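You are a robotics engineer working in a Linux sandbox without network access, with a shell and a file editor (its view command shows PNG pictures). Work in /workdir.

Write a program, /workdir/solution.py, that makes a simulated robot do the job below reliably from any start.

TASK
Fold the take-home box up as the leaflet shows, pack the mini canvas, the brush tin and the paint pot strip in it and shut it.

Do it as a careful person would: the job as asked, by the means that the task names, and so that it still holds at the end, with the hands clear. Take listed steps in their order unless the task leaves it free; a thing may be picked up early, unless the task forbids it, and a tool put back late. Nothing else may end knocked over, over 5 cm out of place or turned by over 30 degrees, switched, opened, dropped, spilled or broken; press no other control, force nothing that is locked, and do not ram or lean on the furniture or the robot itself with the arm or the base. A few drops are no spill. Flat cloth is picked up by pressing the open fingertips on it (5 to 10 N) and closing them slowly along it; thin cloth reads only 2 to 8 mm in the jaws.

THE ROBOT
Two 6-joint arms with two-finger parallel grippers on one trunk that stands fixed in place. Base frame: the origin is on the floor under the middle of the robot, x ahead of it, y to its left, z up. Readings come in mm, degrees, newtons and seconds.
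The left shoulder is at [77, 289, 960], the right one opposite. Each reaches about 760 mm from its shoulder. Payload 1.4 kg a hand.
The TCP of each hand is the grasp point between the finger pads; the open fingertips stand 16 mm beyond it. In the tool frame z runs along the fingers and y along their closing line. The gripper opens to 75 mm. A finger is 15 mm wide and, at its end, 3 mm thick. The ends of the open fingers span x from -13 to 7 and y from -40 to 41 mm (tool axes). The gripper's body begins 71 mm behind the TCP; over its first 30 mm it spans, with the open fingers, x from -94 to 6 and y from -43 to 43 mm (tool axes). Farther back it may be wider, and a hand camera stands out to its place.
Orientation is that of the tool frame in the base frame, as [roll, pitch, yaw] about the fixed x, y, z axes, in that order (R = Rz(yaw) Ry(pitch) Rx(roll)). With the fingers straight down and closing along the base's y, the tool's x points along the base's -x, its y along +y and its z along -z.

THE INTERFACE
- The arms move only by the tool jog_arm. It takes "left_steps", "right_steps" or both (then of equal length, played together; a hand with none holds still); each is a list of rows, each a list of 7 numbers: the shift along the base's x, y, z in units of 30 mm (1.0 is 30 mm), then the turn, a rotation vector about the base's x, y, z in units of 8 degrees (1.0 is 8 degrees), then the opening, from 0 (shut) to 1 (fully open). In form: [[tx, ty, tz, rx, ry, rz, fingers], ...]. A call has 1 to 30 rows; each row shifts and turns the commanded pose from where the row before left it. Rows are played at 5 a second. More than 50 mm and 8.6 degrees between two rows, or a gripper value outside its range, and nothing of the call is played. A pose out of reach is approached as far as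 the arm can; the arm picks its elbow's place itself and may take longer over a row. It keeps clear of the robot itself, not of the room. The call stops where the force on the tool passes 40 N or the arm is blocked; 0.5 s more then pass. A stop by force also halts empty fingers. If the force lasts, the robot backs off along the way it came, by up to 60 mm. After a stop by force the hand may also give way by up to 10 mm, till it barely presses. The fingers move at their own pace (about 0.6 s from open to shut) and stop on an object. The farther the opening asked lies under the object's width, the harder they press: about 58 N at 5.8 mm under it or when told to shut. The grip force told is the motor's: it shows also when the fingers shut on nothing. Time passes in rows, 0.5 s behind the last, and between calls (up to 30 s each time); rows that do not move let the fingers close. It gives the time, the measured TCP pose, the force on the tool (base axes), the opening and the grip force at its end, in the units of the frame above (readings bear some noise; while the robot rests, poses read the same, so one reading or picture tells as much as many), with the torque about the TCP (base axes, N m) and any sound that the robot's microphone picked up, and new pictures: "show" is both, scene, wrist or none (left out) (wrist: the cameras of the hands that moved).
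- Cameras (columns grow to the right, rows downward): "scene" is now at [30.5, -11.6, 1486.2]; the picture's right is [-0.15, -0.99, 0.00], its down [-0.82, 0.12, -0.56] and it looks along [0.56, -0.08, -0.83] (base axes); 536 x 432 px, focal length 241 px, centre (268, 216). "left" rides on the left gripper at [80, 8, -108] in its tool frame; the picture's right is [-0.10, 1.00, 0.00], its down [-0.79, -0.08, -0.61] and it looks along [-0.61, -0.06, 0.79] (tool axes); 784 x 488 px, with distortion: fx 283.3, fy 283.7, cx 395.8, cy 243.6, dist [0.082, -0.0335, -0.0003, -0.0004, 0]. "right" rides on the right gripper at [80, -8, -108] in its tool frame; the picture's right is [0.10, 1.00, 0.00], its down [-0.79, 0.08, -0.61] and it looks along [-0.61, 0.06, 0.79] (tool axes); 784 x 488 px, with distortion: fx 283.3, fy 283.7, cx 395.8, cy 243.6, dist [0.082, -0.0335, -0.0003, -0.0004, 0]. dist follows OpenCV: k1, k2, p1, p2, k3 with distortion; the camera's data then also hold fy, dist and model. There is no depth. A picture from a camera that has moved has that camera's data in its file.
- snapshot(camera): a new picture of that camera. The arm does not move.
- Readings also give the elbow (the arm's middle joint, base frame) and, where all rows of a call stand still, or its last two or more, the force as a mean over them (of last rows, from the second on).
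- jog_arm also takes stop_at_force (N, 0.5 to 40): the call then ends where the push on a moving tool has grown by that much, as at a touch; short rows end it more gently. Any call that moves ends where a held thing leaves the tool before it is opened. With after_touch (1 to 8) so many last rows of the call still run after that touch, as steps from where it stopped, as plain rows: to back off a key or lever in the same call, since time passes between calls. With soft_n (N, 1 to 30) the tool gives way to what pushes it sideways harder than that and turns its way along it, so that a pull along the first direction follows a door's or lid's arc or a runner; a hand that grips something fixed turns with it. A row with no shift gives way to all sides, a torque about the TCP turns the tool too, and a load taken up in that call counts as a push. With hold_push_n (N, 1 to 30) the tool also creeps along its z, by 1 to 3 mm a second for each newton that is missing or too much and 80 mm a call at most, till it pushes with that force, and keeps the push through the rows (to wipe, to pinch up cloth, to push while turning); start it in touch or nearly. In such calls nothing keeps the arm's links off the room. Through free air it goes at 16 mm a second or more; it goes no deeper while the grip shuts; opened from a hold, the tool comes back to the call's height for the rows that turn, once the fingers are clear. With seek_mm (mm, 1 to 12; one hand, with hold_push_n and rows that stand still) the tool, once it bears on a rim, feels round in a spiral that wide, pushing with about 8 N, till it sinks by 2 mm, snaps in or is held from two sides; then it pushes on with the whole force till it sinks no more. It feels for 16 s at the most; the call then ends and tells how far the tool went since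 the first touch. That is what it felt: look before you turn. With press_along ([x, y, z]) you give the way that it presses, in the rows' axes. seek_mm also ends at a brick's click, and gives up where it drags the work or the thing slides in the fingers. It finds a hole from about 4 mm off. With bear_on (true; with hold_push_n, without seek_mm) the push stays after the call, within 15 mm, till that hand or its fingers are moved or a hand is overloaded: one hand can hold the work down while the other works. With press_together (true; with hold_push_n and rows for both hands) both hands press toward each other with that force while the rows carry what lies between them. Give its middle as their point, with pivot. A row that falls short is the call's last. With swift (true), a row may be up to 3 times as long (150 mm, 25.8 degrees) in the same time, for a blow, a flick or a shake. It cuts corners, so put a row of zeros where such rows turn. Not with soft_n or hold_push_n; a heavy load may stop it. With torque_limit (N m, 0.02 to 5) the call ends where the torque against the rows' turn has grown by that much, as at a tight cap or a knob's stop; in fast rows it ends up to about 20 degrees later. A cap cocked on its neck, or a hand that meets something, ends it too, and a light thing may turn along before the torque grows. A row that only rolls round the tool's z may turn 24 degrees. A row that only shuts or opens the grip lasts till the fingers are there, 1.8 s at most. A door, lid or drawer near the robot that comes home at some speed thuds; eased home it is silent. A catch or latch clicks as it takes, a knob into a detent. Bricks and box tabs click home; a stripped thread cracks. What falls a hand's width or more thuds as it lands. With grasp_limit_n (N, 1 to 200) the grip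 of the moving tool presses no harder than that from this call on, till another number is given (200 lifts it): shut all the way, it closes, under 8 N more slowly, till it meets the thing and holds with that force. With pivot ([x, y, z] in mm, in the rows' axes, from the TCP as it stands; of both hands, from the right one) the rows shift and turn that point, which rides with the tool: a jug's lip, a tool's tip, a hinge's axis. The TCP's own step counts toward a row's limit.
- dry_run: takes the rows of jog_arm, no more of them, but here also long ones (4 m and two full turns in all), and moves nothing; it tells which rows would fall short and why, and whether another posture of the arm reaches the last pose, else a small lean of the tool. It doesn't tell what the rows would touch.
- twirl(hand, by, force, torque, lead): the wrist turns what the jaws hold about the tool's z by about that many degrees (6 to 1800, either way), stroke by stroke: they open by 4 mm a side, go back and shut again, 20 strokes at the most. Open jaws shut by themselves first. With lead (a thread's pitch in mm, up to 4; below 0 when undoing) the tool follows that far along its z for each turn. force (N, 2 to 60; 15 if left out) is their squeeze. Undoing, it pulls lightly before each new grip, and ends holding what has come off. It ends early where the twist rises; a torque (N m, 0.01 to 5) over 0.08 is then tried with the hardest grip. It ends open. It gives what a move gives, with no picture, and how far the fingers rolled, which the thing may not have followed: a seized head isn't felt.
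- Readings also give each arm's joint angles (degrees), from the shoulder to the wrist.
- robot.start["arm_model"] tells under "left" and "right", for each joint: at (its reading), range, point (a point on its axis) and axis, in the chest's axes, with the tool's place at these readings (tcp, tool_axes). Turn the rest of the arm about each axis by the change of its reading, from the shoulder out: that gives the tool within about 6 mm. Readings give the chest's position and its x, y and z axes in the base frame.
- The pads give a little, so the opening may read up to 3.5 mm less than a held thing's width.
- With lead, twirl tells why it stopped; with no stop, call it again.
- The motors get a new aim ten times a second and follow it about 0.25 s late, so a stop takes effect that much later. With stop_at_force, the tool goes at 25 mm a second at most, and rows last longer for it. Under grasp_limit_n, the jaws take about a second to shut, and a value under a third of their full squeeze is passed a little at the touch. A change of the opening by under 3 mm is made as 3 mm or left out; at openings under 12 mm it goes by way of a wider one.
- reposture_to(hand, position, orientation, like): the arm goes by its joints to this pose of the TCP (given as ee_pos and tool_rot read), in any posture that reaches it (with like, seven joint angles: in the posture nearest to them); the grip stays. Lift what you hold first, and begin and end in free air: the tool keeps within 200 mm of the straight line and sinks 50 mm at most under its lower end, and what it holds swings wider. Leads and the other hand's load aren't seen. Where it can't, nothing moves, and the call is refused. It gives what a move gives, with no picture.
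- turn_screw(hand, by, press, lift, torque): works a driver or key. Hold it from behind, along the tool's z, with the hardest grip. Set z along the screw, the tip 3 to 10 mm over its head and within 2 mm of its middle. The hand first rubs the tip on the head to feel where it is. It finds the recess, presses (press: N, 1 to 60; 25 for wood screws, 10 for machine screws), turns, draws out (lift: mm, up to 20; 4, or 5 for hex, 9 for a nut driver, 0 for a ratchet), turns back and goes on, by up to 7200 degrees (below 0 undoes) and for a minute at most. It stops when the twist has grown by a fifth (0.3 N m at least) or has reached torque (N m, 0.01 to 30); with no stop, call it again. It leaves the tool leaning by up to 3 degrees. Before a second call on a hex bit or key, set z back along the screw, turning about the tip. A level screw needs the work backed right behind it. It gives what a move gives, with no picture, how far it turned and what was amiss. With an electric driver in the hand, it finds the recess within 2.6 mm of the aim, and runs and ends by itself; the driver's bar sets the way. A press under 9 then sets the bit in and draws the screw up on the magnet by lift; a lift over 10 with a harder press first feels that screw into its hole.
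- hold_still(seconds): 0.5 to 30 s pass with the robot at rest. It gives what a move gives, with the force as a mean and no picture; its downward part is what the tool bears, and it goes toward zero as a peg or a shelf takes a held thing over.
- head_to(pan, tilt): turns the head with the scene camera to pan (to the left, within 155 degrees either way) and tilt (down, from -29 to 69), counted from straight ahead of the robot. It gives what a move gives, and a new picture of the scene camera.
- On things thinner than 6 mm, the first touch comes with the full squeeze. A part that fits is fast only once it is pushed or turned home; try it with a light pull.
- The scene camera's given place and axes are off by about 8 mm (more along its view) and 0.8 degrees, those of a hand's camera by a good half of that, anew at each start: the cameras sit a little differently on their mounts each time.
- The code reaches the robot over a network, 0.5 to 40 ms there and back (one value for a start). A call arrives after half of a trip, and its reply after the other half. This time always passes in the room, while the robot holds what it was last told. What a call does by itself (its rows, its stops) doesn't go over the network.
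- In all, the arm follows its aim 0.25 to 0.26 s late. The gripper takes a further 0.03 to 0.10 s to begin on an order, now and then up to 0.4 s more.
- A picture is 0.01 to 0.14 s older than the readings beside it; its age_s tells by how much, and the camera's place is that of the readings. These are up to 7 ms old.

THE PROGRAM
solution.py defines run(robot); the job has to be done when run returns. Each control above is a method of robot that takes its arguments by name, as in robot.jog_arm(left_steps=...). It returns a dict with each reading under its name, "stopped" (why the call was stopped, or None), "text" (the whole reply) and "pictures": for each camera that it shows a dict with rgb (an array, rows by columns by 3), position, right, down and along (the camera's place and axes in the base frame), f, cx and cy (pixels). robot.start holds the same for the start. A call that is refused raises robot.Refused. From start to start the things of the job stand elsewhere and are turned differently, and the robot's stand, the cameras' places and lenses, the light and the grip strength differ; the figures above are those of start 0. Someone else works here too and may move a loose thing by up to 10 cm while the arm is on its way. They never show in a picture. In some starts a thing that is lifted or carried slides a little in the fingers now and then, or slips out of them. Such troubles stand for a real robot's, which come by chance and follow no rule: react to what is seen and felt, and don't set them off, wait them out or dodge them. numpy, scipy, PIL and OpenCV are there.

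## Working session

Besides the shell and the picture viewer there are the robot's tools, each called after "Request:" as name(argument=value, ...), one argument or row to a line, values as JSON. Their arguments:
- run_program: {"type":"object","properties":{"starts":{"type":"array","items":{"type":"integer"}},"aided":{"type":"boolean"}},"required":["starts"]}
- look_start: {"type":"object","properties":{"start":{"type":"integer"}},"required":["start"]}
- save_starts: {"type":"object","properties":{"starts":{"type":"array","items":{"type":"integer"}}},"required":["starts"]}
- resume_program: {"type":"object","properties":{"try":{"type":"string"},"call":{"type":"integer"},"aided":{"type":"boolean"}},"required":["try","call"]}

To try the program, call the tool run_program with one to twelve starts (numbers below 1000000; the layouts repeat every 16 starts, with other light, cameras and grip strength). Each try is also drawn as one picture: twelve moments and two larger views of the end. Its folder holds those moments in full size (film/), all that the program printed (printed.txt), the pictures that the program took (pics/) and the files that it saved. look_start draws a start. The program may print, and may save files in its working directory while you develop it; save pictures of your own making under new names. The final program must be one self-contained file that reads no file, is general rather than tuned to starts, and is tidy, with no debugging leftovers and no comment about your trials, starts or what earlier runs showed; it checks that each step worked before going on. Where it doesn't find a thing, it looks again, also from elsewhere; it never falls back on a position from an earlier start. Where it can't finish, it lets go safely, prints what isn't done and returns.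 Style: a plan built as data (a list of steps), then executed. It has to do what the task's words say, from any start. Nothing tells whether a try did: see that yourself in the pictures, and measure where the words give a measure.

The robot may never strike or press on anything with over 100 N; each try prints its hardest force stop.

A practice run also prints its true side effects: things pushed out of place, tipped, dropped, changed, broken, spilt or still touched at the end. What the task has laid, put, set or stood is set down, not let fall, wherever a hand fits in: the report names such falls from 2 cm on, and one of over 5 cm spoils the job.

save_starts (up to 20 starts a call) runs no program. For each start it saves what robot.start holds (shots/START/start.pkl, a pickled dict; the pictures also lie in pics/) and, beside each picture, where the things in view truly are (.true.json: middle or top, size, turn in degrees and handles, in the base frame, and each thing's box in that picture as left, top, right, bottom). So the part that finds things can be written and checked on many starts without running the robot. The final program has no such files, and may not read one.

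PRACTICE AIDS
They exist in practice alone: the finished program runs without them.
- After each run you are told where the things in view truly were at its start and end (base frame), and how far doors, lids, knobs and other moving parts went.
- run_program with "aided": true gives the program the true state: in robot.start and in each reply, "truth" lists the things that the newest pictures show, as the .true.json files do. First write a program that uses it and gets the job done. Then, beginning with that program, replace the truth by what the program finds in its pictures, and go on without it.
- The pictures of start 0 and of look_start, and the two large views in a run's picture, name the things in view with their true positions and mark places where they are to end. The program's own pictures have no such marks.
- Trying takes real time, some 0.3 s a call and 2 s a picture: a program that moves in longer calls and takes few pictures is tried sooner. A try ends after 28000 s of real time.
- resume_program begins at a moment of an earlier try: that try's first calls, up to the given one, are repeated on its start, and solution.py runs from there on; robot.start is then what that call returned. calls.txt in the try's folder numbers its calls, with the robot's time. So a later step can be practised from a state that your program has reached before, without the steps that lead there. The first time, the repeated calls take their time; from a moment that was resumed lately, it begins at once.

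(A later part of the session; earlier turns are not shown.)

```bash
cd /workdir; cat dev/kin.py dev/cam.py; cat dev/arm.py
```

```text
import numpy as np
from scipy.spatial.transform import Rotation as Rot

def unit(v):
    v = np.asarray(v, float)
    return v / np.linalg.norm(v)

def rot(axis, deg):
    x, y, z = unit(axis)
    a = np.radians(deg)
    K = np.array([[0, -z, y], [z, 0, -x], [-y, x, 0]])
    return np.eye(3) + np.sin(a) * K + (1 - np.cos(a)) * K @ K

def rpy(r):
    return Rot.from_euler('xyz', r, degrees=True).as_matrix()

def rotvec(R):
    return Rot.from_matrix(R).as_rotvec(degrees=True)

def from_rotvec(w):
    return Rot.from_rotvec(w, degrees=True).as_matrix()

DOWN = np.diag([-1.0, 1.0, -1.0])
X, Y, Z = np.eye(3)
USED = [0, 1, 3, 4, 5, 6]

class Kin:
    def __init__(self, start, hand):
        m = start['arm_model'][hand]
        chest = np.array(start['chest position'], float)
        self.at = np.array(m['at'])[USED]
        self.range = np.array(m['range'])[USED]
        self.point = np.array(m['point'])[USED] + chest
        self.axis = np.array([unit(m['axis'][i]) for i in USED])
        self.tcp = np.array(m['tcp']) + chest
        u, _, v = np.linalg.svd(np.array(m['tool_axes']).T)
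        self.axes = u @ v

    def chain(self, q):
        R, t = np.eye(3), np.zeros(3)
        points, axes = [], []
        for p, a, d in zip(self.point, self.axis, q - self.at):
            points.append(R @ p + t)
            axes.append(R @ a)
            Q = rot(a, d)
            t = R @ (p - Q @ p) + t
            R = R @ Q
        return R @ self.tcp + t, R @ self.axes, np.array(points), np.array(axes)

    def fk(self, q):
        return self.chain(np.asarray(q, float))[:2]

    def jac(self, q):
        p, R, pts, axs = self.chain(np.asarray(q, float))
        return np.vstack([np.cross(axs, p - pts).T * np.pi / 180, axs.T])

    def ik(self, p, R, q0=None, clip=True):
        q = np.array(self.at if q0 is None else q0, float)
        W = np.array([1, 1, 1, 3, 3, 3.0])
        for _ in range(60):
            p1, R1, pts, axs = self.chain(q)
            e = np.r_[p - p1, rotvec(R @ R1.T)] * W
            if np.linalg.norm(e) < 0.02:
                break
            J = np.vstack([np.cross(axs, p1 - pts).T * np.pi / 180, axs.T]) * W[:, None]
            d = np.linalg.solve(J.T @ J + 0.01 * np.eye(6), J.T @ e)
            q = q + d * min(1, 20 / np.abs(d).max())
            if clip:
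                q = np.clip(q, self.range[:, 0], self.range[:, 1])
        return q, np.linalg.norm(e)
import cv2

class Cam:
    def __init__(self, pic):
        self.rgb = np.asarray(pic['rgb'])
        self.t = np.array(pic['position'], float)
        u, _, v = np.linalg.svd(np.array([pic['right'], pic['down'], pic['along']], float).T)
        self.R = u @ v
        self.f = np.array([pic['f'], pic.get('fy', pic['f'])], float)
        self.c = np.array([pic['cx'], pic['cy']], float)
        self.k = np.array(pic.get('dist', np.zeros(5)), float)

    def lens(self, p):
        x, y = p[..., 0] / p[..., 2], p[..., 1] / p[..., 2]
        r2 = x * x + y * y
        s = np.minimum(r2, 2.6)
        g = 1 + s * (self.k[0] + s * (self.k[1] + s * self.k[4]))
        u = x * g + 2 * self.k[2] * x * y + self.k[3] * (r2 + 2 * x * x)
        v = y * g + self.k[2] * (r2 + 2 * y * y) + 2 * self.k[3] * x * y
        return np.stack([u, v], -1) * self.f + self.c

    def project(self, P):
        p = (np.asarray(P, float) - self.t) @ self.R
        p[..., 2] = np.maximum(p[..., 2], 1.0)
        return self.lens(p)

    def ray(self, uv):
        uv = np.asarray(uv, float)
        p = np.concatenate([(uv - self.c) / self.f, np.ones(uv.shape[:-1] + (1,))], -1)
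        for _ in range(15):
            p[..., :2] += (uv - self.lens(p)) / self.f
        return p @ self.R.T

    def on_plane(self, uv, z):
        d = self.ray(uv)
        return self.t + d * ((z - self.t[2]) / d[..., 2:3])

    def warp(self, P, img=None):
        uv = self.project(P).astype(np.float32)
        return cv2.remap(self.rgb if img is None else img, uv[..., 0], uv[..., 1], cv2.INTER_LINEAR)
HANDS = ('left', 'right')
TIP = np.array([2.0, 0.0, 16.0])
LINK_MASSES = (1.24, 0.85, 0.46, 0.35, 0.7)
ERROR_SIZE = np.r_[[2.5] * 6, [0.2, 0.15, 0.6], [1.0] * 3, [6.0] * 3, [0.08] * 6, [0.5] * 3]
ERROR_MEAN = np.r_[[0.0] * 6, [0.05, 0.0, 0.5], 0, 0, 0, 0, 0, 0, [0.2, 0.1, 0.05, 0.0, 0.1, 0.06], 0, 0, 0]

JOINT_STIFFNESS = np.radians([80e3, 80e3, 80e3, 10e3, 10e3, 10e3])

LINK_FLEX = np.array([0.04, 0.04, 0.04, 0.4, 0.4, 0.4])
MOST_LEAD = 100.0

class Arm:
    load = np.zeros(6)

    def __init__(self, start, name):
        self.name = name
        self.kin = Kin(start, name)
        self.read(start)
        cam = Cam(start['pictures'][name])
        p, R = np.array(start[name + '_ee_pos']), rpy(start[name + '_tool_rot'])
        self.mount_R, self.mount_t = R.T @ cam.R, R.T @ (cam.t - p)
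        self.cmd = (p, R)
        self.goal = self.q.copy()
        self.side = np.zeros(6)
        self.up = np.array([0.42, 0.9, 0.75, 0.9, 0.8, 0.7])
        self.down = -np.array([0.42, 1.1, 1.2, 0.9, 0.8, 0.7])
        self.q_cmd = self.q.copy()
        self.opening = 75.0
        self.error = ERROR_MEAN.copy()
        self.fix = np.zeros(6)
        self.seen = []

    def read(self, reply):
        self.q = self.kin.ik(np.array(reply[self.name + '_ee_pos']), rpy(reply[self.name + '_tool_rot']), np.array(reply[self.name + '_joint angles'])[USED], clip=False)[0]
        self.gap = reply[self.name + '_finger_gap']
        self.force = np.array(reply[self.name + '_force'])

    def gravity(self, q):
        p, R, pts, axs = self.kin.chain(q)
        at = [(pts[1] + pts[2]) / 2, (pts[2] + pts[3]) / 2, (pts[3] + pts[4]) / 2, pts[5], p + R @ [-35, 0, -85]]
        moment = [sum(m * (c - pts[j]) for m, c in zip(LINK_MASSES[j - 1:], at[j - 1:])) for j in (1, 2, 3)]
        return np.array([0, *(np.cross(m, -0.00981 * Z) @ a for m, a in zip(moment, axs[1:4])), 0, 0])

    def yielding(self, q, wrench):
        """How far the joints' aims must lead for the hand to push with this force (N) and torque (N mm)."""
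        return self.torque(q, wrench) / JOINT_STIFFNESS + self.flex(q, wrench)

    def bearable(self, q, wrench):
        """The wrench, scaled down so that the aim doesn't lead so far that the arm counts as blocked."""
        lead = self.kin.jac(q) @ self.yielding(q, wrench)
        return wrench / max(1, np.linalg.norm(lead[:3]) / MOST_LEAD, np.linalg.norm(lead[3:]) / 21)

    def torque(self, q, wrench):
        return self.kin.jac(q).T @ (wrench * np.r_[[180 / np.pi] * 3, 1, 1, 1])

    def flex(self, q, wrench):
        return self.torque(q, wrench) * LINK_FLEX / 1000

    def drag(self, q):
        return np.array([1, 0.4 + 0.125 * abs(self.gravity(q)[1]), 1, 1, 1, 1])

    def joint_error(self, load, side, e):
        return e[:6] + np.r_[0, e[6:9], 0, 0] * load - e[15:21] * side

    def true(self, q=None, side=None, e=None, load=None, fixed=True):
        q = self.q - self.flex(self.q, self.load) if q is None else q
        e = self.error if e is None else e
        p, R = self.kin.fk(q + self.joint_error(self.gravity(q) if load is None else load, self.side if side is None else side, e))
        Q, base = from_rotvec(e[9:12]), self.kin.point[0]
        p, R = Q @ (p - base) + base + e[12:15], Q @ R
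        return (p + self.fix[3:], from_rotvec(self.fix[:3]) @ R) if fixed else (p, R)

    def solve(self, p, R, q0=None, side=None):
        q0 = self.goal if q0 is None else q0
        e = self.error
        Q, base = from_rotvec(e[9:12]), self.kin.point[0]
        off = self.joint_error(self.gravity(q0), 0 * q0 if side is None else side, e)
        q, miss = self.kin.ik(Q.T @ (p - self.fix[3:] - e[12:15] - base) + base, Q.T @ from_rotvec(-self.fix[:3]) @ R, q0 + off, clip=False)
        return q - self.joint_error(self.gravity(q - off), 0 * q0 if side is None else side, e), miss

    def reach(self, p, R):
        """Joint angles for a pose, found afresh, or None."""
        toward = p - self.kin.point[0]
        q = np.array([np.degrees(np.arctan2(toward[1], toward[0])), 25, 80, 70, 90, 0.0])
        q[5] = rotvec(self.kin.fk(q)[1].T @ R)[2]
        q, miss = self.solve(p, R, q)
        q = (q + 180) % 360 - 180
        return q if miss < 1 else None

    def slack(self, way):
        """The least room that the joints keep to their limits along these poses."""
        q, least = self.reach(*way[0][:2]), 90
        for p, R, *_ in way:
            if q is None:
                return -90
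            q, miss = self.solve(p, R, q)
            least = min(least, self.margin(q) if miss < 1 else -90)
        return least

    def margin(self, q):
        return np.min(np.minimum(q - self.kin.range[:, 0], self.kin.range[:, 1] - q) - [0, 0, 8, 0, 0, 0])

    def camera(self, pic):
        cam = Cam(pic)
        p, R = self.true()
        cam.R, cam.t = R @ from_rotvec(self.error[21:]) @ self.mount_R, p + R @ self.mount_t
        cam.mask = hand_mask(cam, p, R, self.gap)
        return cam

    def learn(self, cam, cov):
        p, R = self.true()
        self.seen.append((self.q.copy(), self.side.copy(), self.gravity(self.q), cam.R.copy(), cam.t.copy(), cov))
        self.refit()

    def miss(self, obs, e):
        q, side, load, Rc, tc, cov = obs
        p, R = self.true(q, side, e, load, fixed=False)
        Q = Rc @ (R @ from_rotvec(e[21:]) @ self.mount_R).T
        return np.r_[rotvec(Q), tc - p - Q @ R @ self.mount_t]

    def refit(self):
        obs = self.seen[-14:]
        white = [np.linalg.inv(np.linalg.cholesky(2 * o[5] + np.diag([0.25] * 3 + [1.0] * 3) ** 2)) for o in obs]
        def res(e):
            return np.concatenate([w @ self.miss(o, e) for o, w in zip(obs, white)] + [(e - ERROR_MEAN) / ERROR_SIZE])
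        e = self.error
        for _ in range(2):
            r = res(e)
            J = np.stack([(res(e + 0.01 * d) - r) / 0.01 for d in np.eye(len(e))], 1)
            w = np.r_[1 / np.sqrt(1 + (r[:-len(e)] / 2) ** 2), np.ones(len(e))]
            e = e - np.linalg.solve(J.T @ (J * w[:, None]), J.T @ (w * r))
        self.error = e

FINGER_PARTS = [
    [(7, 0, 16), (7, 1.6, 16), (-3, 0, 16), (-3, 1.6, 16), (7, 0, -4), (7, 5, -4), (-23, 0, -4), (-23, 5, -4)],
    [(7, 0, -4), (7, 5, -4), (-23, 0, -4), (-23, 5, -4), (7, 0, -45), (7, 23, -45), (-64, 0, -45), (-64, 23, -45)],
    [(7, 0, -45), (7, 24, -45), (-64, 0, -45), (-64, 24, -45), (7, 0, -66), (7, 27, -66), (-80, 0, -66), (-80, 27, -66)],
    [(8, -40, -60), (8, 27, -60), (-80, -40, -60), (-80, 27, -60), (8, -40, -72), (8, 27, -72), (-80, -40, -72), (-80, 27, -72)],
]
BODY_PART = [(x, y, z) for x in (8, -94) for y in (-45, 45) for z in (-70, -150)]

def hand_parts(gap):
    parts = [(np.array(part, float) + [0, gap / 2, 0]) * [1, s, 1] for part in FINGER_PARTS for s in (1, -1)]
    return parts + [np.array(BODY_PART, float)]

def hand_mask(cam, p, R, gap, grow=4):
    mask = np.zeros(cam.rgb.shape[:2], np.uint8)
    for part in hand_parts(gap):
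        uv = cam.project(part @ R.T + p)
        cv2.fillConvexPoly(mask, cv2.convexHull(np.clip(uv, -3000, 3000).astype(np.int32)), 1)
    return cv2.dilate(mask, np.ones((2 * grow + 1,) * 2, np.uint8))

def between(a, b, s):
    return a[0] + s * (b[0] - a[0]), from_rotvec(s * rotvec(b[1] @ a[1].T)) @ a[1]

class Rig:
    def __init__(self, robot):
        self.robot = robot
        self.reply = robot.start
        self.arm = {h: Arm(robot.start, h) for h in HANDS}

    def take(self, reply):
        self.reply = reply
        for arm in self.arm.values():
            arm.read(reply)

    def joint_path(self, arm, way, speed):
        """way: list of (p, R[, opening[, wrench]]); gives joint goals, openings and wrenches, one for each row."""
        pose, q, opening, load, out = arm.true(arm.goal, 0 * arm.goal), arm.goal, arm.opening, arm.load, []
        for p, R, *rest in way:
            new = rest[0] if rest and rest[0] is not None else opening
            wrench = rest[1] if len(rest) > 1 else np.zeros(6)
            n = int(np.ceil(max(0.1, np.linalg.norm(p - pose[0]) / speed, np.linalg.norm(rotvec(R @ pose[1].T)) / min(6.0, 2 + speed / 5), np.linalg.norm(wrench[:3] - load[:3]) / 6)))
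            for i in range(1, n + 1):
                q, miss = arm.solve(*between(pose, (p, R), i / n), q)
                if miss > 1 or arm.margin(q) < 0.5:
                    raise Trouble(f'the {arm.name} hand cannot reach {np.round(p)} {np.round(q)}')
                push = load + (wrench - load) * i / n
                out.append((q, new, arm.bearable(q, push)))
            pose, opening, load = (p, R), new, wrench
        return out

    def play(self, paths, show=None, **options):
        n = max(len(path) for path in paths.values())
        rows = {h: [] for h in paths}
        for i in range(n):
            steps = {}
            for h, path in paths.items():
                arm = self.arm[h]
                q, arm.opening, arm.load = path[min(i, len(path) - 1)]
                arm.side = np.clip(arm.side + (q - arm.goal) / 0.05, -1, 1)
                arm.goal = q
                lead = np.where(arm.side > 0, arm.up, -arm.down) * arm.side * arm.drag(q) + arm.error[15:21] * arm.side
                arm.q_cmd = np.clip(q + lead + arm.yielding(q, arm.load), arm.kin.range[:, 0] + 0.4, arm.kin.range[:, 1] - 0.4)
                p, R = arm.kin.fk(arm.q_cmd)
                steps[h] = np.r_[(p - arm.cmd[0]) / 30, rotvec(R @ arm.cmd[1].T) / 8]
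                arm.cmd = (p, R)
            k = int(np.ceil(max(0.1, *(max(np.linalg.norm(s[:3]) / 1.6, np.linalg.norm(s[3:]) / 1.05) for s in steps.values()))))
            for h, s in steps.items():
                rows[h] += [[*map(float, s / k), float(np.clip(self.arm[h].opening / 75, 0, 1))]] * k
        n = len(rows[h])
        for i in range(0, n, 30):
            args = {h + '_steps': r[i:i + 30] for h, r in rows.items()}
            if show and i + 30 >= n:
                args['show'] = show
            self.take(self.robot.jog_arm(**args, **options))
            if self.reply['stopped'] or 'out of reach' in self.reply['text']:
                for h in paths:
                    self.resync(self.arm[h])
                return False
        return True

    def resync(self, arm):
        arm.goal, arm.q_cmd, arm.side = arm.q.copy(), arm.q.copy(), np.zeros(6)
        arm.cmd = arm.kin.fk(arm.q)

    def move(self, ways, speed=30, settle=0, **options):
        paths = {h: self.joint_path(self.arm[h], way, speed) for h, way in ways.items()}
        n = max(len(path) for path in paths.values()) + (4 if settle else 0)
        ok = self.play({h: path + path[-1:] * (n - len(path)) for h, path in paths.items()}, **options)
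        for _ in range(settle if ok else 0):
            if not self.settle(list(ways)):
                break
        return ok

    def swing(self, goals):
        """Moves hands through free air by their joints; goals: hand -> (p, R, opening)."""
        paths = {}
        for h, (p, R, opening, *_) in goals.items():
            arm = self.arm[h]
            q = arm.reach(p, R)
            if q is None or arm.margin(q) < 0.5:
                raise Trouble(f'the {h} hand cannot reach {np.round(p)} {q}')
            (p0, R0), (p1, R1) = arm.kin.fk(arm.goal), arm.kin.fk(q)
            n = int(np.ceil(max(1, np.linalg.norm(p1 - p0) / 36, np.abs(q - arm.goal).max() / 7, np.linalg.norm(rotvec(R1 @ R0.T)) / 7)))
            paths[h] = [(arm.goal + (q - arm.goal) * i / n, opening, np.zeros(6)) for i in range(1, n + 1)]
        return self.play(paths)

    def go(self, h, p, R, *opening, **options):
        return self.move({h: [(np.array(p, float), R, *opening)]}, **options)

    def settle(self, hands, within=1.2):
        paths = {}
        for h in hands:
            arm = self.arm[h]
            lead = (arm.q_cmd - arm.q) / arm.drag(arm.q)
            arm.up += 0.7 * np.where(arm.side > 0.99, np.clip(lead, 0.2, 2.2) - arm.up, 0)
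            arm.down += 0.7 * np.where(arm.side < -0.99, np.clip(lead, -2.2, -0.2) - arm.down, 0)
            want, have = arm.true(arm.goal, 0 * arm.goal), arm.true()
            if np.linalg.norm(want[0] - have[0]) > within:
                off = arm.goal - (arm.q - arm.error[15:21] * arm.side)
                arm.side = np.where(np.abs(off) > 0.12, np.sign(off), arm.side)
                paths[h] = [(arm.goal, arm.opening, arm.load)] * 4
        return bool(paths) and self.play(paths)

    def picture(self, name):
        pic = self.robot.snapshot(camera=name)['pictures'][name]
        return self.arm[name].camera(pic) if name in HANDS else Cam(pic)

def tool(along, camera_side):
    z = unit(along)
    x = unit(np.array(camera_side, float) - z * (z @ camera_side))
    return np.c_[x, np.cross(z, x), z]

class Trouble(Exception):
    pass

def find_tips(cam, p, R, gap):
    out = []
    for s in (1, -1):
        u = cam.project(p + R @ [7, s * (gap / 2 + 1), 16])
        x0, y0 = int(u[0]) - 30, int(u[1]) - 35
        w = cv2.resize(cam.rgb[y0:y0 + 80, x0:x0 + 60, 0].astype(np.float32), None, fx=4, fy=4, interpolation=cv2.INTER_CUBIC)
        _, label = cv2.connectedComponents((w < (np.percentile(w, 3) + np.percentile(w, 70)) / 2).astype(np.uint8))
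        if not label[-1].any():
            return None
        ys, xs = np.nonzero(label == np.bincount(label[-1][label[-1] > 0]).argmax())
        top = ys.min()
        out.append([x0 + (xs[(ys >= top + 2) & (ys < top + 6)].mean() + 0.5) / 4 - 0.5, y0 + top / 4 - 0.5])
    r = cam.ray(np.array(out)) @ R
    A, span = np.c_[r[0], -r[1]], np.array([0, gap + 2.0, 0])
    k = np.linalg.lstsq(A, span, rcond=None)[0]
    return np.array([7, 0, 16]) - (r[0] * k[0] + r[1] * k[1]) / 2 if np.linalg.norm(A @ k - span) < 3 else None
```

```bash
cd /workdir; cat dev/job.py; cat dev/devjob.py
```

```text
SAFE = 110.0
FINGER_END = np.array([(x, s * y, z) for x, y, z in ((5, 3, 0), (-5, 3, 0), (5, 5, -18), (-23, 5, -18)) for s in (1, -1)], float)
CREASE_TORQUE = 420.0
# panel: (middle of its hinge, way out from the hinge, width)
FLAPS = {
    'sideN': ((86.4, 0), (1, 0), 53.3), 'sideF': ((-86.4, 0), (-1, 0), 53.3),
    'wingN': ((82.5, 240), (1, 0), 43.5), 'wingF': ((-82.5, 240), (-1, 0), 43.5),
    'flap': ((0, 316), (0, 1), 45.0), 'inner': ((18, -148), (0, -1), 52.6),
}

def sin(deg):
    return np.sin(np.radians(deg))

def cos(deg):
    return np.cos(np.radians(deg))

def lean(deg, toward):
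    """The fingers' direction when they are tilted from straight down so as to point that way."""
    return sin(deg) * unit([*toward, 0]) - cos(deg) * Z

class Job:
    def __init__(self, rig):
        self.rig = rig
        self.R, self.t = np.eye(3), np.zeros(3)
        self.angle = {name: 0.0 for name in PANELS}

    def pose(self, tip, R, opening=None, pushes=(), twist=(0, 0, 0)):
        """A waypoint from the place between the fingertips and the (point, force) pairs to exert, in the box's frame."""
        p = np.array(tip, float) - R @ TIP
        F = sum((np.array(f, float) for _, f in pushes), np.zeros(3))
        M = sum((np.cross(at - p, f) for at, f in pushes), np.array(twist, float))
        return self.t + self.R @ p, self.R @ R, opening, np.r_[self.R @ F, self.R @ M]

    def rise(self, *hands, height=SAFE):
        ways = {}
        for h in hands:
            arm = self.rig.arm[h]
            p, R = arm.true(arm.goal, 0 * arm.goal)
            if p[2] < TABLE + height + 10:
                up = np.r_[p[:2], TABLE + height + 16]
                upright = from_rotvec(rotvec(tool(-Z, R[:, 0]) @ R.T)) @ R
                ways[h] = [(up, R if arm.slack([(up, R)]) > 1 else upright)]
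        if ways:
            self.rig.move(ways)

    def park(self, *hands):
        self.rise(*hands)
        self.rig.swing({h: (np.array([280.0, 300 if h == 'left' else -300, 900]), rot(Y, -10) @ DOWN, 75) for h in hands})

    def approach(self, h, waypoint, opening=75, clear=70, gap=8):
        """Brings a hand to rest just over a waypoint."""
        p, R = waypoint[:2]
        here = self.rig.arm[h].true()
        if np.linalg.norm(here[0] - p) > 60 or np.linalg.norm(rotvec(R @ here[1].T)) > 35:
            self.rise(h, height=clear)
            self.rig.swing({h: (np.r_[p[:2], max(p[2] + gap, TABLE + clear + 16)], R, opening)})
        self.rig.go(h, p + gap * Z, R, opening, settle=1)

    def easiest(self, h, plan, choices):
        """The first of the choices whose waypoints the arm reaches with room to spare."""
        slacks = []
        for choice in choices:
            way = plan(choice)
            slacks.append(self.rig.arm[h].slack(way[::max(1, len(way) // 4)] + way[-1:]))
            if slacks[-1] > 6:
                break
        print('   choice', np.argmax(slacks), round(max(slacks)))
        return choices[int(np.argmax(slacks))]

    def drag(self, h, at, to):
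        self.look()
        R = self.R.T @ DOWN
        tip, shift = np.array([*at, CARD]), self.R.T @ [*(to - self.t[:2]), 0]
        self.approach(h, self.pose(tip, R))
        push = -10 * Z + 4.5 * unit(shift)
        self.rig.move({h: [self.pose(tip, R), self.pose(tip, R, None, [(tip, -10 * Z)])]}, speed=5)
        self.rig.move({h: [self.pose(tip, R, None, [(tip, push)]), self.pose(tip + shift, R, None, [(tip + shift, push)]), self.pose(tip + shift, R)]}, speed=12)
        self.t = self.t + self.R @ shift
        self.tell(h, 'dragged')
        self.rise(h, height=30)

    def roller(self, name, R0):
        """Waypoints for a hand with one fingertip on the card, d inside a crease, tilted about that tip."""
        hinge, out, _ = FLAPS[name]
        hinge, out = np.array([*hinge, 0.0]), np.array([*out, 0.0])
        axis = np.cross(out, Z)
        corner = 5 * abs(R0[2, 0])

        def at(d, tilt, gap, opening, press, twist=0.0, pull=0.0):
            inner = hinge - d * out + (CARD + corner * cos(tilt) + 2.5 * max(sin(tilt), 0)) * Z
            Q = rot(axis, tilt)
            return self.pose(inner + Q @ out * gap / 2, Q @ R0, opening, [(inner, -press * Z - pull * out)], axis * twist)
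        return at

    def pinch_plan(self, name, start, aim, tilt, R0):
        """Pinches a flat panel between its crease and its edge and tips it up."""
        at, w = self.roller(name, R0), FLAPS[name][2]
        def shut(gap, *rest):
            return at((gap - w) / 2 + 1.5, -2, gap, *rest)
        way = [shut(75, 75, 0), shut(75, 75, 8, -200)]
        way += [shut(g, g, 8, -200) for g in np.linspace(75, w + 4.5, int((70.5 - w) / 4) + 1)[1:]]
        way += [shut(w + 4.5, None, 27, -200)] + [shut(w + 1.5, g, 27, -200, 4) for g in (w + 0.7, w + 0.7, w - 2.6, w - 2.6)]
        way += [at(1, t, w + 1, w - 2.6, 27, 100 + 20 * t, 6) for t in (3, 8)]
        way += [at(1, t, w + 1, w - 6, np.interp(t, [15, 40], [27, 18]), min(480, 100 + 20 * t), np.interp(t, [15, 40], [6, 2])) for t in np.linspace(8, tilt, 9)]
        back = [at(1, tilt, w + 1, w + 6, 8), at(3, tilt * 0.7, w + 8, 75, 3), at(8, 10, 75, 75, 0)]
        return way, back, tilt

    def roll_plan(self, name, start, aim, tilt, R0):
        """One fingertip holds the card down inside the crease while the other finger rolls the raised panel over."""
        at, w = self.roller(name, R0), FLAPS[name][2]
        d = min(w - 3, 70 - w * cos(start))
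        height = min(w * sin(start), w * sin(62) - d * sin(tilt))

        def rolled(phi):
            turn = np.degrees(np.arcsin((height + d * sin(phi)) / w))
            return phi + turn, min(75, w * cos(turn) + d * cos(phi) + 1.4 * sin(turn))

        first = rolled(0)[1]
        way = [at(d, 0, 75, 75, 0), at(d, 0, 75, 75, 20)]
        way += [at(d, 0, g, g - 2, 20) for g in np.linspace(75, first, int((75 - first) / 3.2) + 2)[1:]]
        for phi in np.linspace(3, tilt, 14):
            angle, gap = rolled(phi)
            way += [at(d, phi, gap, gap - 1 - 2 * cos(angle - phi), np.interp(phi, [15, 40], [22, 18]), np.clip(100 + 20 * (angle - start), 0, CREASE_TORQUE), 2)]
        if angle - tilt > 52:
            limit = tilt + 90 + np.degrees(np.arcsin(max(0, d * cos(tilt) - 5) / w))
            angle = max(angle, min(aim, limit, 180 if d > 35 else tilt + 90))
            over = angle - tilt - 90
            last = d * cos(tilt) - w * sin(over) + 1.4 if over < 0 else (1.4 + d * sin(angle) + 3.3 * cos(angle)) / cos(over)
            way += [at(d, tilt, g, g - 2, 22, CREASE_TORQUE) for g in np.linspace(gap, last, int((gap - last) / 3.2) + 1)[1:]]
            gap = last
        back = [at(d, tilt - (tilt - 10) * s, gap + (75 - gap) * s, gap + (75 - gap) * s, 10 - 7 * s, 200 - 200 * s) for s in np.linspace(0, 1, 8)[1:]]
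        return way, back + [at(d, 5, 75, 75, 0)], angle

    def bend(self, name):
        return self.angle[name] + (self.angle['top'] if name == 'inner' else 0)

    def stroke(self, h, name, aim):
        arm, out, start = self.rig.arm[h], [*FLAPS[name][1], 0], self.bend(name)
        plan, leans = (self.pinch_plan, [0]) if start < 9 else (self.roll_plan, [0, 15, -15, 28, -28])
        for tilt in (48, 44, 40, 35, 30, 25)[int(start < 9):]:
            options = []
            for lean in leans:
                for side in (1, -1):
                    R0 = rot(out, lean) @ tool(-Z, side * np.cross(out, Z))
                    way, back, angle = plan(name, start, aim, tilt, R0)
                    options.append((min(arm.slack([way[0], way[-1]]), 8) - abs(lean) / 10, way, back, angle, lean, side))
            score, way, back, angle, lean, side = max(options, key=lambda o: o[0])
            if score > 1:
                break
        print(f'stroke {name} from {start:.0f} to {angle:.0f} tilt {tilt} lean {lean} side {side} score {score:.0f}')
        self.approach(h, way[0])
        self.rig.move({h: way}, speed=6)
        self.tell(h, 'top')
        self.rig.robot.hold_still(seconds=4)
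        self.rig.move({h: back}, speed=15)
        self.angle.update({'inner': 0.277 * angle, 'top': 0.277 * angle} if name == 'inner' else {name: 0.555 * angle})

    def crease(self, h, name, rest):
        for _ in range(5):
            self.look()
            if self.bend(name) > rest - 4:
                return
            self.stroke(h, name, rest / 0.555)

    def point(self, name, flat, **angles):
        """Where a point of the flat blank lies in the box's frame, and the outward normal of its panel."""
        R, t = frames({**self.angle, **angles})[name]
        return R @ flat + t, -R[:, 2]

    def hold(self, h, y, press=22):
        """Presses the base down with the shut fingers, leaning away from the other hand."""
        self.look()
        tip, toward = np.array([0, y, CARD + 1]), 1 if h == 'left' else -1
        R = self.easiest(h, lambda R: [self.pose(tip + z * Z, R) for z in (0, 90)], [rot(Y, k) @ tool(lean(22, (0, toward)), X) for k in (0, 10, 20, 30)])
        self.approach(h, self.pose(tip, R), 0, clear=80)
        self.rig.move({h: [self.pose(tip, R), self.pose(tip, R, None, [(tip, -press * Z)])]}, speed=5)
        self.tell(h, 'hold')

    def release(self, h):
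        arm = self.rig.arm[h]
        self.rig.move({h: [arm.true(arm.goal, 0 * arm.goal)]})
        self.park(h)

    def tuck(self, h, name, rest):
        """Sweeps an ear inward with the shut fingers, far enough that it springs back to its place."""
        self.look()
        sx, sy = (1 if name[-1] == 'N' else -1), (1 if name[0] == 'b' else -1)

        def at(angle, push=0.0, R=None):
            p, n = self.point(name, [sx * 122, sy * 124, 0], **{name: angle})
            return self.pose(p - (FINGER_END @ R.T @ n).min() * n, R, 0, [(p, -push * n)])

        start, aim = self.angle[name] - 22, rest / 0.555 + 6
        R = self.easiest(h, lambda R: [at(a, 0, R) for a in (start, 90, aim)], [rot(Y, k) @ tool(lean(26, (0, -sy)), side) for k in (0, 10, 20, 30) for side in (-sy * Y, sy * Y)])
        self.approach(h, at(start, 0, R), 0, clear=70, gap=30)
        self.rig.move({h: [at(start, 0, R)] + [at(a, 3.5, R) for a in np.linspace(start + 22, aim, 12)]}, speed=10)
        self.tell(h, 'top')
        self.rig.robot.hold_still(seconds=4)
        self.rig.move({h: [at(a, 0, R) for a in np.linspace(aim, rest - 20, 6)]}, speed=20)
        self.angle[name] = rest
        self.rise(h, height=70)

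    def roll_front(self, h):
        self.look()

        def at(front, curl, tilt, wrap=False):
            angles = dict(front=front, top=curl / 2, inner=curl / 2)
            p, n = self.point('inner', [18, -187, 0], **angles)
            R = rot(X, tilt) @ upright
            across = rot(X, tilt) @ Y
            if not wrap:
                return self.pose(p + 3 * n, R, 0, [(p, -5 * n)])
            gap = (p[1] + 93.0) / across[1]
            return self.pose(p - across * gap / 2, R, gap, [(p, -8 * Z)])

        curl = self.bend('inner')
        edge, n = self.point('inner', [18, -200.6, 0])
        upright = self.easiest(h, lambda R: [self.pose([18, -88, 20], R)], [rot(Y, k) @ tool(-Z, X) for k in (0, 10, 20, 30)])
        R = rot(X, 55) @ upright
        start = edge + [0, -14, 0]
        start[2] = max(5, edge[2] - 22)
        self.approach(h, self.pose(start, R), 0, gap=6)
        self.rig.move({h: [self.pose(start, R)]}, speed=10)
        self.tell(h, 'under')
        self.rig.move({h: [at(f, curl + 10, 55) for f in (0, 15, 30, 45)]}, speed=10, show='scene')
        self.tell(h, '45')
        self.rig.move({h: [at(f, curl + 10, 55) for f in (60, 75, 90)]}, speed=10, show='both')
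        self.tell(h, '90')
        self.rig.move({h: [at(90, c, t, True) for c, t in ((70, 45), (80, 38), (90, 30))]}, speed=8, show='both')
        self.tell(h, 'flat')
        self.rig.move({h: [at(90, c, t, True) for c, t in ((100, 22), (110, 14), (120, 6), (135, 0))]}, speed=6, show='both')
        self.tell(h, 'down')
        self.rig.move({h: [at(90, c, 0, True) for c in (145, 155, 165, 172, 180)]}, speed=6, show='both')
        self.tell(h, 'shut')
        self.angle.update(front=90, top=90, inner=90)
def _look(self):
    spy = self.rig.robot
    T = spy.truth
    b = T['take-home box']
    P, Q = [(0, 0)], [b['centre'][:2]]
    for k, p in (('right side', (86.4, 0)), ('left side', (-86.4, 0)), ('front wall', (0, -91.6)), ('back wall', (0, 91.6))):
        if k in T and T[k]['n'] == b['n']:
            P.append(p); Q.append(T[k]['pivot'][:2])
    P, Q = np.array(P, float), np.array(Q, float)
    yaw = b['yaw']
    if len(P) >= 4:
        p, q = P - P.mean(0), Q - Q.mean(0)
        yaw = np.degrees(np.arctan2((p[:, 0] * q[:, 1] - p[:, 1] * q[:, 0]).sum(), (p * q).sum()))
    self.R = rot(Z, yaw)
    self.t = np.r_[Q.mean(0) - self.R[:2, :2] @ P.mean(0), TABLE]
    self.angle.update(spy.angles())
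def _tell(self, h, tag=''):
    tell(self.rig, h, tag)
Job.look, Job.tell = _look, _tell

def dev(robot, steps, fix=False, scene=True):
    spy, rig = begin(robot)
    job = Job(rig)
    vars(job).update(getattr(spy, 'extra', {}).get('job', {}) if 'RESUME' in globals() else {})
    try:
        if fix: fix_mount(rig)
        if scene: rig.picture('scene')
        job.look()
        for step in steps:
            if step[0] == 'ck':
                spy.ckpt(step[1], job={k: v for k, v in vars(job).items() if k != 'rig'})
            elif callable(step[0]):
                step[0](job, *step[1:])
            else:
                getattr(job, step[0])(*step[1:])
            if 'AFTER' in globals(): AFTER(step)
        print(spy.state())
    finally:
        spy.save()
```

```bash
cd /workdir; cat dev/devtools.py dev/xp.py dev/e4.py dev/mock.py dev/load.py dev/res.sh dev/mk.sh; cat dev/fit0.py
```

```text
import pickle, os
np.set_printoptions(suppress=True, precision=1, linewidth=200)
class Spy:
    """dev only: logs every call."""
    def __init__(self, robot):
        self.robot, self.start, self.Refused = robot, robot.start, robot.Refused
        self.log, self.n, self.truth, self.rig = [], 0, {}, None
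        self.see(robot.start)
    def see(self, r):
        for t in r.get('truth', []) or []:
            self.truth[t['name'].replace('take-home box ', '')] = dict(t, n=self.n)
    def __getattr__(self, name):
        f = getattr(self.robot, name)
        def call(**kw):
            r = f(**kw)
            self.n += 1
            self.see(r)
            extra = [l for l in r['text'].split('\n') if not l.startswith(('time_s', 'left_', 'right_', 'chest', 'head', 'left joints', 'right joints', 'truth', 'taken', 'stop'))]
            if r['stopped'] or extra: print('   !', self.n, (r['stopped'] or '')[:90], extra)
            d = {k: v for k, v in r.items() if k != 'text'}
            d.update(n=self.n, call=name, kw=kw)
            if self.rig is not None:
                d['arms'] = {h: dict(goal=a.goal.copy(), side=a.side.copy(), q_cmd=a.q_cmd.copy(), error=a.error.copy(), fix=a.fix.copy(), mount_t=a.mount_t.copy(), q=a.q.copy(), gap=a.gap) for h, a in self.rig.arm.items()}
            self.log.append(d)
            return r
        return call
    def ckpt(self, name, **extra):
        import copy
        st = dict(n=self.n, truth=self.truth, extra=extra, arms={h: {k: (vars(v) if k == 'kin' else v) for k, v in vars(a).items()} for h, a in self.rig.arm.items()})
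        pickle.dump(st, open(f'ck_{name}.pkl', 'wb'))
        print('CKPT', name, self.n)
    def save(self):
        pickle.dump(self.log, open('log.pkl', 'wb'))
    def angles(self):
        names = {'right side': 'sideN', 'left side': 'sideF', 'right front ear': 'fearN', 'left front ear': 'fearF', 'right back ear': 'bearN', 'left back ear': 'bearF', 'front wall': 'front', 'wall top': 'top', 'inner wall': 'inner', 'back wall': 'back', 'lid': 'lid', 'lid flap': 'flap', 'right lid wing': 'wingN', 'left lid wing': 'wingF'}
        return {v: self.truth[k]['now'] for k, v in names.items() if k in self.truth}
    def state(self):
        b = self.truth['take-home box']
        a = self.angles()
        return f"[{b['centre'][0]:.0f},{b['centre'][1]:.0f},{b['centre'][2]:.0f}|{b['yaw']:.0f},{b['tilt']}] " + ' '.join(f'{k}={v:.1f}' for k, v in a.items() if abs(v) > 0.25)
    def box(self):
        b = self.truth['take-home box']
        return rot(Z, b['yaw']), np.array([b['centre'][0], b['centre'][1], TABLE])

def begin(robot):
    spy = Spy(robot)
    if 'RESUME' in globals():
        import base64, zlib
        st = pickle.loads(zlib.decompress(base64.b64decode(RESUME)))
        rig = Rig.__new__(Rig); rig.robot, rig.reply, rig.arm = spy, robot.start, {}
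        for h, v in st['arms'].items():
            a = Arm.__new__(Arm); vars(a).update(v)
            k = Kin.__new__(Kin); vars(k).update(v['kin']); a.kin = k
            rig.arm[h] = a
        spy.n = st['n']; spy.truth = {**st['truth'], **spy.truth}; spy.extra = st['extra']
    else:
        rig = Rig(spy)
    spy.rig = rig
    return spy, rig
def pit(a, az=0, roll=0):
    return rot(Z, az) @ rot(Y, -a) @ DOWN @ rot(Z, roll)

def tell(rig, h, tag=''):
    a = rig.arm[h]
    p, R = a.true(); pg, Rg = a.true(a.goal, 0 * a.goal)
    Rb, tb = rig.robot.box()
    f = lambda v, k=0: ','.join(f'{x:.{k}f}' for x in v)
    print(f"{rig.robot.n} {tag} {h[0]} {f(Rb.T @ (p + R @ TIP - tb), 1)} e={f(Rb.T @ (p - pg))}/{f(Rb.T @ rotvec(R @ Rg.T))} F={f(Rb.T @ a.force)} g={a.gap}/{rig.reply[h + '_finger_force']:.0f} {rig.robot.state()}")

def register(arm, pic, Rb, tb, first=False):
    cam = arm.camera(pic)
    p, R = arm.true()
    R0, t0, best = cam.R, cam.t, None
    for w in ([[0, 0, 0]] + ([[0, 0, 4], [0, 0, -4], [3, 0, 0], [-3, 0, 0]] if first else [])):
        Q = from_rotvec(w); cam.R, cam.t = Q @ R0, p + Q @ (t0 - p)
        x, r, good, C, m, n = fit_cam(cam, Rb, tb, p, reaches=(40, 30, 20, 12, 8, 5, 3, 3) if first else (16, 10, 6, 3, 3))
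        sc = (np.abs(r) < .8).sum()
        if best is None or sc > best[0]: best = (sc, cam.R, cam.t, C, x, good.sum())
    sc, cam.R, cam.t, C, x, n = best
    if sc < 60: print('  reg', arm.name, x, sc, n)
    arm.learn(cam, C)

def calibrate(rig, Rb, tb):
    B = lambda x, y, z: tb + Rb @ [x, y, z]
    for h in ('right', 'left'):
        arm = rig.arm[h]
        s = 1 if h == 'left' else -1
        az = lambda p: np.degrees(np.arctan2(p[1] - 300 * s, p[0] - 60))
        views = [((20, 100, 100), 10, 0), ((60, 0, 80), 25, 70), ((20, 30, 80), 15, -70), ((80, 60, 90), -10, 0)] if h == 'right' else [((20, 0, 100), 20, 30), ((20, -60, 80), 25, 90), ((60, -60, 80), 15, -30), ((80, -30, 90), 0, 30)]
        shots = []
        for i, (at, tilt, roll) in enumerate(views):
            p = B(*at)
            rig.go(h, p, pit(tilt, az(p), roll * (1 if h == 'right' else -1)), settle=1)
            shots.append((arm.q.copy(), arm.side.copy(), rig.robot.snapshot(camera=h)['pictures'][h]))
        cam = arm.camera(shots[-1][2]); cam.rgb = np.max([s[2]['rgb'] for s in shots], 0)
        arm.mount_t = find_tips(cam, *arm.true(), arm.gap); print(h, arm.mount_t)
        for i, (arm.q, arm.side, pic) in enumerate(shots):
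            register(arm, pic, Rb, tb, i == 0)
        rig.go(h, [280, 300 * s, 900], pit(10))

class Hands:
    def __init__(self, rig, Rb, tb):
        self.rig, self.Rb, self.tb = rig, Rb, tb
    def P(self, tip, R, g=None, pushes=(), twist=(0, 0, 0)):
        """pushes: (point, force) pairs in box axes"""
        p = np.array(tip, float) - R @ TIP
        F = sum((np.array(f, float) for at, f in pushes), np.zeros(3))
        M = sum((np.cross(at - p, f) for at, f in pushes), np.array(twist, float))
        return (self.tb + self.Rb @ p, self.Rb @ R, g, np.r_[self.Rb @ F, self.Rb @ M])
    def go(self, h, way, tag=None, **kw):
        self.rig.move({h: [self.P(*w) for w in way]}, **kw)
        if tag is not None:
            tell(self.rig, h, tag)
    def look(self, cam='scene'):
        self.rig.picture(cam); print('      ', self.rig.robot.state())

def fix_mount(rig):
    for a in rig.arm.values():
        a.mount_t = a.mount_t + [0, 0, -2.8]; a.refit(); a.refit()
def run(robot):
    spy, rig = begin(robot)
    try:
        Rb, tb = spy.box()
        rig.move({h: [(np.array([280., 300 * s, 900]), pit(10))] for h, s in (('left', 1), ('right', -1))})
        calibrate(rig, Rb, tb)
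        spy.ckpt('cal')
        H = Hands(rig, Rb, tb)
        RL = tool(lean(35, (-0.3, 1)), [1, -0.3, 0])
        RL = tool(lean(30, (-0.3, 1)), [0.3, -1, 0])
        H.go('left', [((-20, -70, 60), RL, 75), ((-20, -70, 15), RL)], 'above', settle=1)
        for z in (2, -12):
            H.go('left', [((-20, -70, z), RL)], 'press', speed=8)
        H.look('left')
        RR = tool(lean(20, (-1, -0.5)), [0, 1, 0])
        H.go('right', [((152, 40, 60), RR, 0), ((152, 40, 12), RR)], 'above', settle=1)
        H.go('right', [((152, 40, -4), RR)], 'table', speed=8, show='wrist')
        spy.ckpt('ready')
        H.go('right', [((130, 40, -4), RR)], 'edge', speed=8, show='wrist')
        arc = lambda a, r: (86.4 + r * np.cos(np.radians(a)), 40, 1.4 + r * np.sin(np.radians(a)))
        H.go('right', [(arc(a, 43), RR) for a in (5, 15)], 'arc15', speed=6, show='wrist')
        H.go('right', [(arc(a, 43), RR) for a in (25, 35, 45)], 'arc45', speed=6, show='wrist')
        H.go('right', [(arc(a, 43), RR) for a in (60, 75, 88)], 'arc90', speed=6, show='both')
        H.go('right', [((150, 40, 70), RR)], 'off', speed=10, show='both')
    finally:
        spy.save()
import os,pickle,sys,time,numpy as np
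os.makedirs('/tmp/mock',exist_ok=True); os.chdir('/tmp/mock')
G={'__name__':'x'}; exec(compile(open('/workdir/solution.py').read(),'solution.py','exec'),G)
st=pickle.load(open('/workdir/shots/3/start.pkl','rb'))
T=[0.0]
class Fake:
    start=st; Refused=Exception
    def __getattr__(self,n):
        def f(**k):
            rows=len(k.get('left_steps') or k.get('right_steps') or [])
            T[0]+=0.2*rows+0.5+k.get('seconds',0)
            return dict({a:b for a,b in st.items() if a!='truth'},stopped=None,text='time_s')
        return f
def take(self,reply):
    self.reply=reply
    for a in self.arm.values(): a.q=a.goal.copy(); a.gap=max(a.opening,2.5)
G['Rig'].take=take; G['Rig'].settle=lambda *a,**k: False
look=G['Job'].look; first=[1]
def lk(self,*a,**k):
    if first: look(self); first.clear()
G['Job'].look=lk; G['Job'].tell=lambda *a,**k: None
G['Spy'].ckpt=lambda *a,**k: None; G['Spy'].save=lambda s: None; G['Spy'].state=lambda s: ''
G['MOCK']=True
BOX={'body':([-94,-43,-150],[6,43,-71]),'cam':([58,-30,-130],[102,30,-88]),'wrist':([-84,-40,-270],[-4,40,-150]),'fing':([-64,-23,-71],[7,23,-45])}
JOB=[]; WORST={}
init=G['Job'].__init__
def ini(self,*a): init(self,*a); JOB.append(self)
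G['Job'].__init__=ini
def pts(lo,hi,n=5): return np.stack(np.meshgrid(*[np.linspace(a,b,n) for a,b in zip(lo,hi)]),-1).reshape(-1,3)
def dist(P,lo,hi): return np.linalg.norm(np.maximum(0,np.maximum(lo-P,P-hi)),axis=1).min()
def note(k,d):
    if d<WORST.get(k,1e9): WORST[k]=d
play=G['Rig'].play
def pl(self,paths,**k):
    j=JOB[0]; O={}
    for name,(R,t) in G['frames'](j.angle).items():
        poly=np.array(G['PANELS'][name][3],float)
        P=np.concatenate([np.linspace(a,b,12) for a,b in zip(poly,np.roll(poly,-1,0))])
        O[name]=(np.c_[P,np.full(len(P),1.4)]@R.T+t)@j.R.T+j.t
    for i in range(0,max(len(p) for p in paths.values()),2):
        S={}
        for h,a in self.arm.items():
            q,g=(paths[h][min(i,len(paths[h])-1)][:2]) if h in paths else (a.goal,a.opening)
            S[h]=(*a.true(q,0*q),g)
        for h in paths:
            p,R,g=S[h]; po,Ro,_=S['left' if h=='right' else 'right']
            for part,(lo,hi) in BOX.items():
                lo,hi=np.array(lo,float),np.array(hi,float)
                if part=='fing': lo[1]-=g/2; hi[1]+=g/2
                W=pts(lo,hi)@R.T+p
                note((h[0],part,'table'),W[:,2].min()-730)
                for name,P in O.items(): note((h[0],part,name),dist((P-p)@R,lo,hi))
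                for o,(l2,h2) in BOX.items(): note((h[0],part,'other-'+o),dist((W-po)@Ro,np.array(l2),np.array(h2))-35)
    return play(self,paths,**k)
G['Rig'].play=pl
def report(step):
    w=sorted((d,k) for k,d in WORST.items() if d<12)[:4]; WORST.clear()
    if w: print('  near:',step[:3],[(' '.join(k),round(d)) for d,k in w])
G['AFTER']=report
t=time.time(); G['run'](Fake()); print(f'mock ok: sim {T[0]:.0f}s cpu {time.time()-t:.1f}s')
import os,glob,pickle,sys
D=os.path.dirname(os.path.abspath('/workdir/dev/x'))
for f in ('kin','cam','model','fit0','arm'): exec(open(f'{D}/{f}.py').read())
np.set_printoptions(suppress=True,precision=2,linewidth=200)
def rundir(n): return glob.glob(f'/workdir/runs/{n:03d}_*')[0]
def log(n): return pickle.load(open(rundir(n)+'/log.pkl','rb'))
def tile(ims,cols,out='/workdir/pics/a.png'):
    h=max(i.shape[0] for i in ims);w=max(i.shape[1] for i in ims)
    W=np.zeros((h*((len(ims)+cols-1)//cols),w*cols,3),np.uint8)
    for i,im in enumerate(ims): W[(i//cols)*h:(i//cols)*h+im.shape[0],(i%cols)*w:(i%cols)*w+im.shape[1]]=im
    cv2.imwrite(out,W[...,::-1])
def arms(run,name):
    st=pickle.load(open(rundir(run)+f'/ck_{name}.pkl','rb')); out={}
    for h,v in st['arms'].items():
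        a=Arm.__new__(Arm); vars(a).update(v); k=Kin.__new__(Kin); vars(k).update(v['kin']); a.kin=k; out[h]=a
    return out
NAMES={'right side': 'sideN', 'left side': 'sideF', 'right front ear': 'fearN', 'left front ear': 'fearF', 'right back ear': 'bearN', 'left back ear': 'bearF', 'front wall': 'front', 'wall top': 'top', 'inner wall': 'inner', 'back wall': 'back', 'lid': 'lid', 'lid flap': 'flap', 'right lid wing': 'wingN', 'left lid wing': 'wingF'}
def replay(run,A):
    T={}
    for d in log(run):
        for t in d.get('truth') or []: T[t['name'].replace('take-home box ','')]=t
        for h,a in A.items():
            vars(a).update({k:v for k,v in d['arms'][h].items()})
            if h+'_ee_pos' in d: a.read(d)
        b=T.get('take-home box')
        yield d,(rot(Z,b['yaw']),np.array([*b['centre'][:2],TABLE])) if b else None,{v:T[k]['now'] for k,v in NAMES.items() if k in T}
#!/bin/bash
# res.sh RUN NAME : writes resume.py
cd /workdir/dev; python3 - "$@" <<'P'
import sys,glob,base64,zlib,pickle
d=glob.glob(f'/workdir/runs/{int(sys.argv[1]):03d}_*')[0]
b=open(f'{d}/ck_{sys.argv[2]}.pkl','rb').read()
open('resume.py','w').write('RESUME = "%s"\n'%base64.b64encode(zlib.compress(b)).decode())
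print(d.split('/')[-1],'call',pickle.loads(b)['n'])
P
#!/bin/bash
cd /workdir/dev; cat "$@" > ../solution.py; python3 -m py_compile ../solution.py
from scipy.ndimage import map_coordinates

def inside(poly, pts):
    poly = np.asarray(poly, float)
    a, b = poly, np.roll(poly, -1, 0)
    x, y = pts[:, :1], pts[:, 1:2]
    with np.errstate(divide='ignore', invalid='ignore'):
        hit = ((a[:, 1] > y) != (b[:, 1] > y)) & (x < a[:, 0] + (y - a[:, 1]) * (b[:, 0] - a[:, 0]) / (b[:, 1] - a[:, 1]))
    return hit.sum(1) % 2 == 1

def flat_edges(step=4.0):
    P, N, S = [], [], []
    for name, (_, _, _, poly) in PANELS.items():
        poly = np.array(poly, float)
        for i, (a, b) in enumerate(zip(poly, np.roll(poly, -1, 0))):
            L = np.linalg.norm(b - a)
            if L < 8: continue
            n = np.array([b[1] - a[1], a[0] - b[0]]) / L
            k = max(1, int((L - 4) / step))
            for s in (np.arange(k) + .5) / k:
                P.append(a + (b - a) * (2 + s * (L - 4)) / L); N.append(n); S.append((name, i))
    P, N = np.array(P), np.array(N)
    free = np.ones(len(P), bool)
    for name, (_, _, _, poly) in PANELS.items():
        for d in (1.0, 4.0):
            free &= ~inside(poly, P + d * N)
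    return np.c_[P[free], np.full(free.sum(), CARD)], np.c_[N[free], np.zeros(free.sum())], [s for s, f in zip(S, free) if f]

FLAT_P, FLAT_N, FLAT_S = flat_edges()

def cardness(rgb):
    im = cv2.GaussianBlur(rgb.astype(np.float32), (0, 0), 0.8)
    return im

def match(cam, img, P, N, reach):
    uv = cam.project(P)
    T = np.cross(N, Z)
    t = cam.project(P + T) - uv
    n = np.stack([t[:, 1], -t[:, 0]], 1); n /= np.linalg.norm(n, axis=1, keepdims=True) + 1e-9
    n *= np.sign(np.sum(n * (cam.project(P + N) - uv), 1))[:, None]
    s = np.arange(-reach - 3, reach + 3.1, 0.5)
    pts = uv[:, None] + n[:, None] * s[None, :, None]
    prof = cv2.remap(img, pts[..., 0].astype(np.float32), pts[..., 1].astype(np.float32), cv2.INTER_LINEAR)
    g = prof[..., 1]
    step = g[:, :-4] - g[:, 4:]
    step = step[:, 4:-4]
    inn, out = prof[:, :-12], prof[:, 12:]
    warm = lambda c: (c[..., 0] - c[..., 2]) / (c[..., 0] + 10)
    ok = (warm(inn) > 0.12) & (warm(out) > 0.12) & (inn[..., 1] > 1.2 * out[..., 1]) & (inn[..., 1] > 0.78 * inn[..., 0])
    sc = np.where(ok, step / (inn[..., 1] + 30), 0)
    i = np.clip(sc.argmax(1), 1, sc.shape[1] - 2); r = np.arange(len(i))
    a, b, c = step[r, i - 1], step[r, i], step[r, i + 1]
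    sub = np.clip(0.5 * (a - c) / np.minimum(a - 2 * b + c, -1e-6), -1, 1)
    d = s[6:-6][i] + 0.5 * sub
    H, W = g.shape[0], 0
    good = (sc[r, i] > 0.08) & (uv[:, 0] > 6) & (uv[:, 1] > 6) & (uv[:, 0] < img.shape[1] - 6) & (uv[:, 1] < img.shape[0] - 6) & ((P - cam.t) @ cam.R[:, 2] > 20)
    m = uv + n * d[:, None]
    if getattr(cam, 'mask', None) is not None:
        for w in (uv, m):
            good &= map_coordinates(cam.mask, w.T[::-1], order=0, cval=1) == 0
    return m, n, good

def fit_cam(cam, Rb, tb, centre=None, reaches=(40, 30, 20, 12, 8, 5, 3, 3), sig=(5, 10)):
    img = cardness(cam.rgb)
    P, N = FLAT_P @ Rb.T + tb, FLAT_N @ Rb.T
    R0, t0 = cam.R.copy(), cam.t.copy()
    c = t0 if centre is None else centre
    def setx(x):
        Q = from_rotvec(x[:3]); cam.R = Q @ R0; cam.t = c + Q @ (t0 - c) + x[3:]
    x = np.zeros(6)
    prior = np.diag([1 / sig[0]] * 3 + [1 / sig[1]] * 3)
    for reach in reaches:
        setx(x)
        m, n, good = match(cam, img, P, N, reach)
        m, n, Pg = m[good], n[good], P[good]
        for it in range(4):
            def res(x):
                setx(x); return np.sum((cam.project(Pg) - m) * n, 1)
            r = res(x)
            J = np.stack([(res(x + 0.01 * e) - r) / 0.01 for e in np.eye(6)], 1)
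            s = max(0.5, reach / (2 + 2 * it))
            w = 1 / (1 + (r / s) ** 2) / s ** 2 * 0.2
            H = J.T @ (J * w[:, None]) + prior ** 2
            x = x - np.linalg.solve(H, J.T @ (w * r) + prior ** 2 @ x)
    r = res(x)
    return x, r, good, np.linalg.inv(H), m, n

def draw(cam, Rb, tb, angles={}, im=None, col=(255, 0, 0), sc=1):
    im = cam.rgb.copy() if im is None else im
    for name, (R, t) in frames(angles).items():
        poly = np.array(PANELS[name][3], float)
        pts = np.concatenate([np.linspace(a, b, 8) for a, b in zip(poly, np.roll(poly, -1, 0))])
        P = (np.c_[pts, np.full(len(pts), CARD)] @ R.T + t) @ Rb.T + tb
        uv = (cam.project(P) + .5) * sc - .5
        ok = ((P - cam.t) @ cam.R[:, 2] > 10) & (np.abs(uv).max(1) < 3000)
        for i in range(len(uv) - 1):
            if ok[i] and ok[i + 1]:
                cv2.line(im, tuple(np.round(uv[i] * 16).astype(int)), tuple(np.round(uv[i + 1] * 16).astype(int)), col, 1, cv2.LINE_AA, 4)
    return im
```

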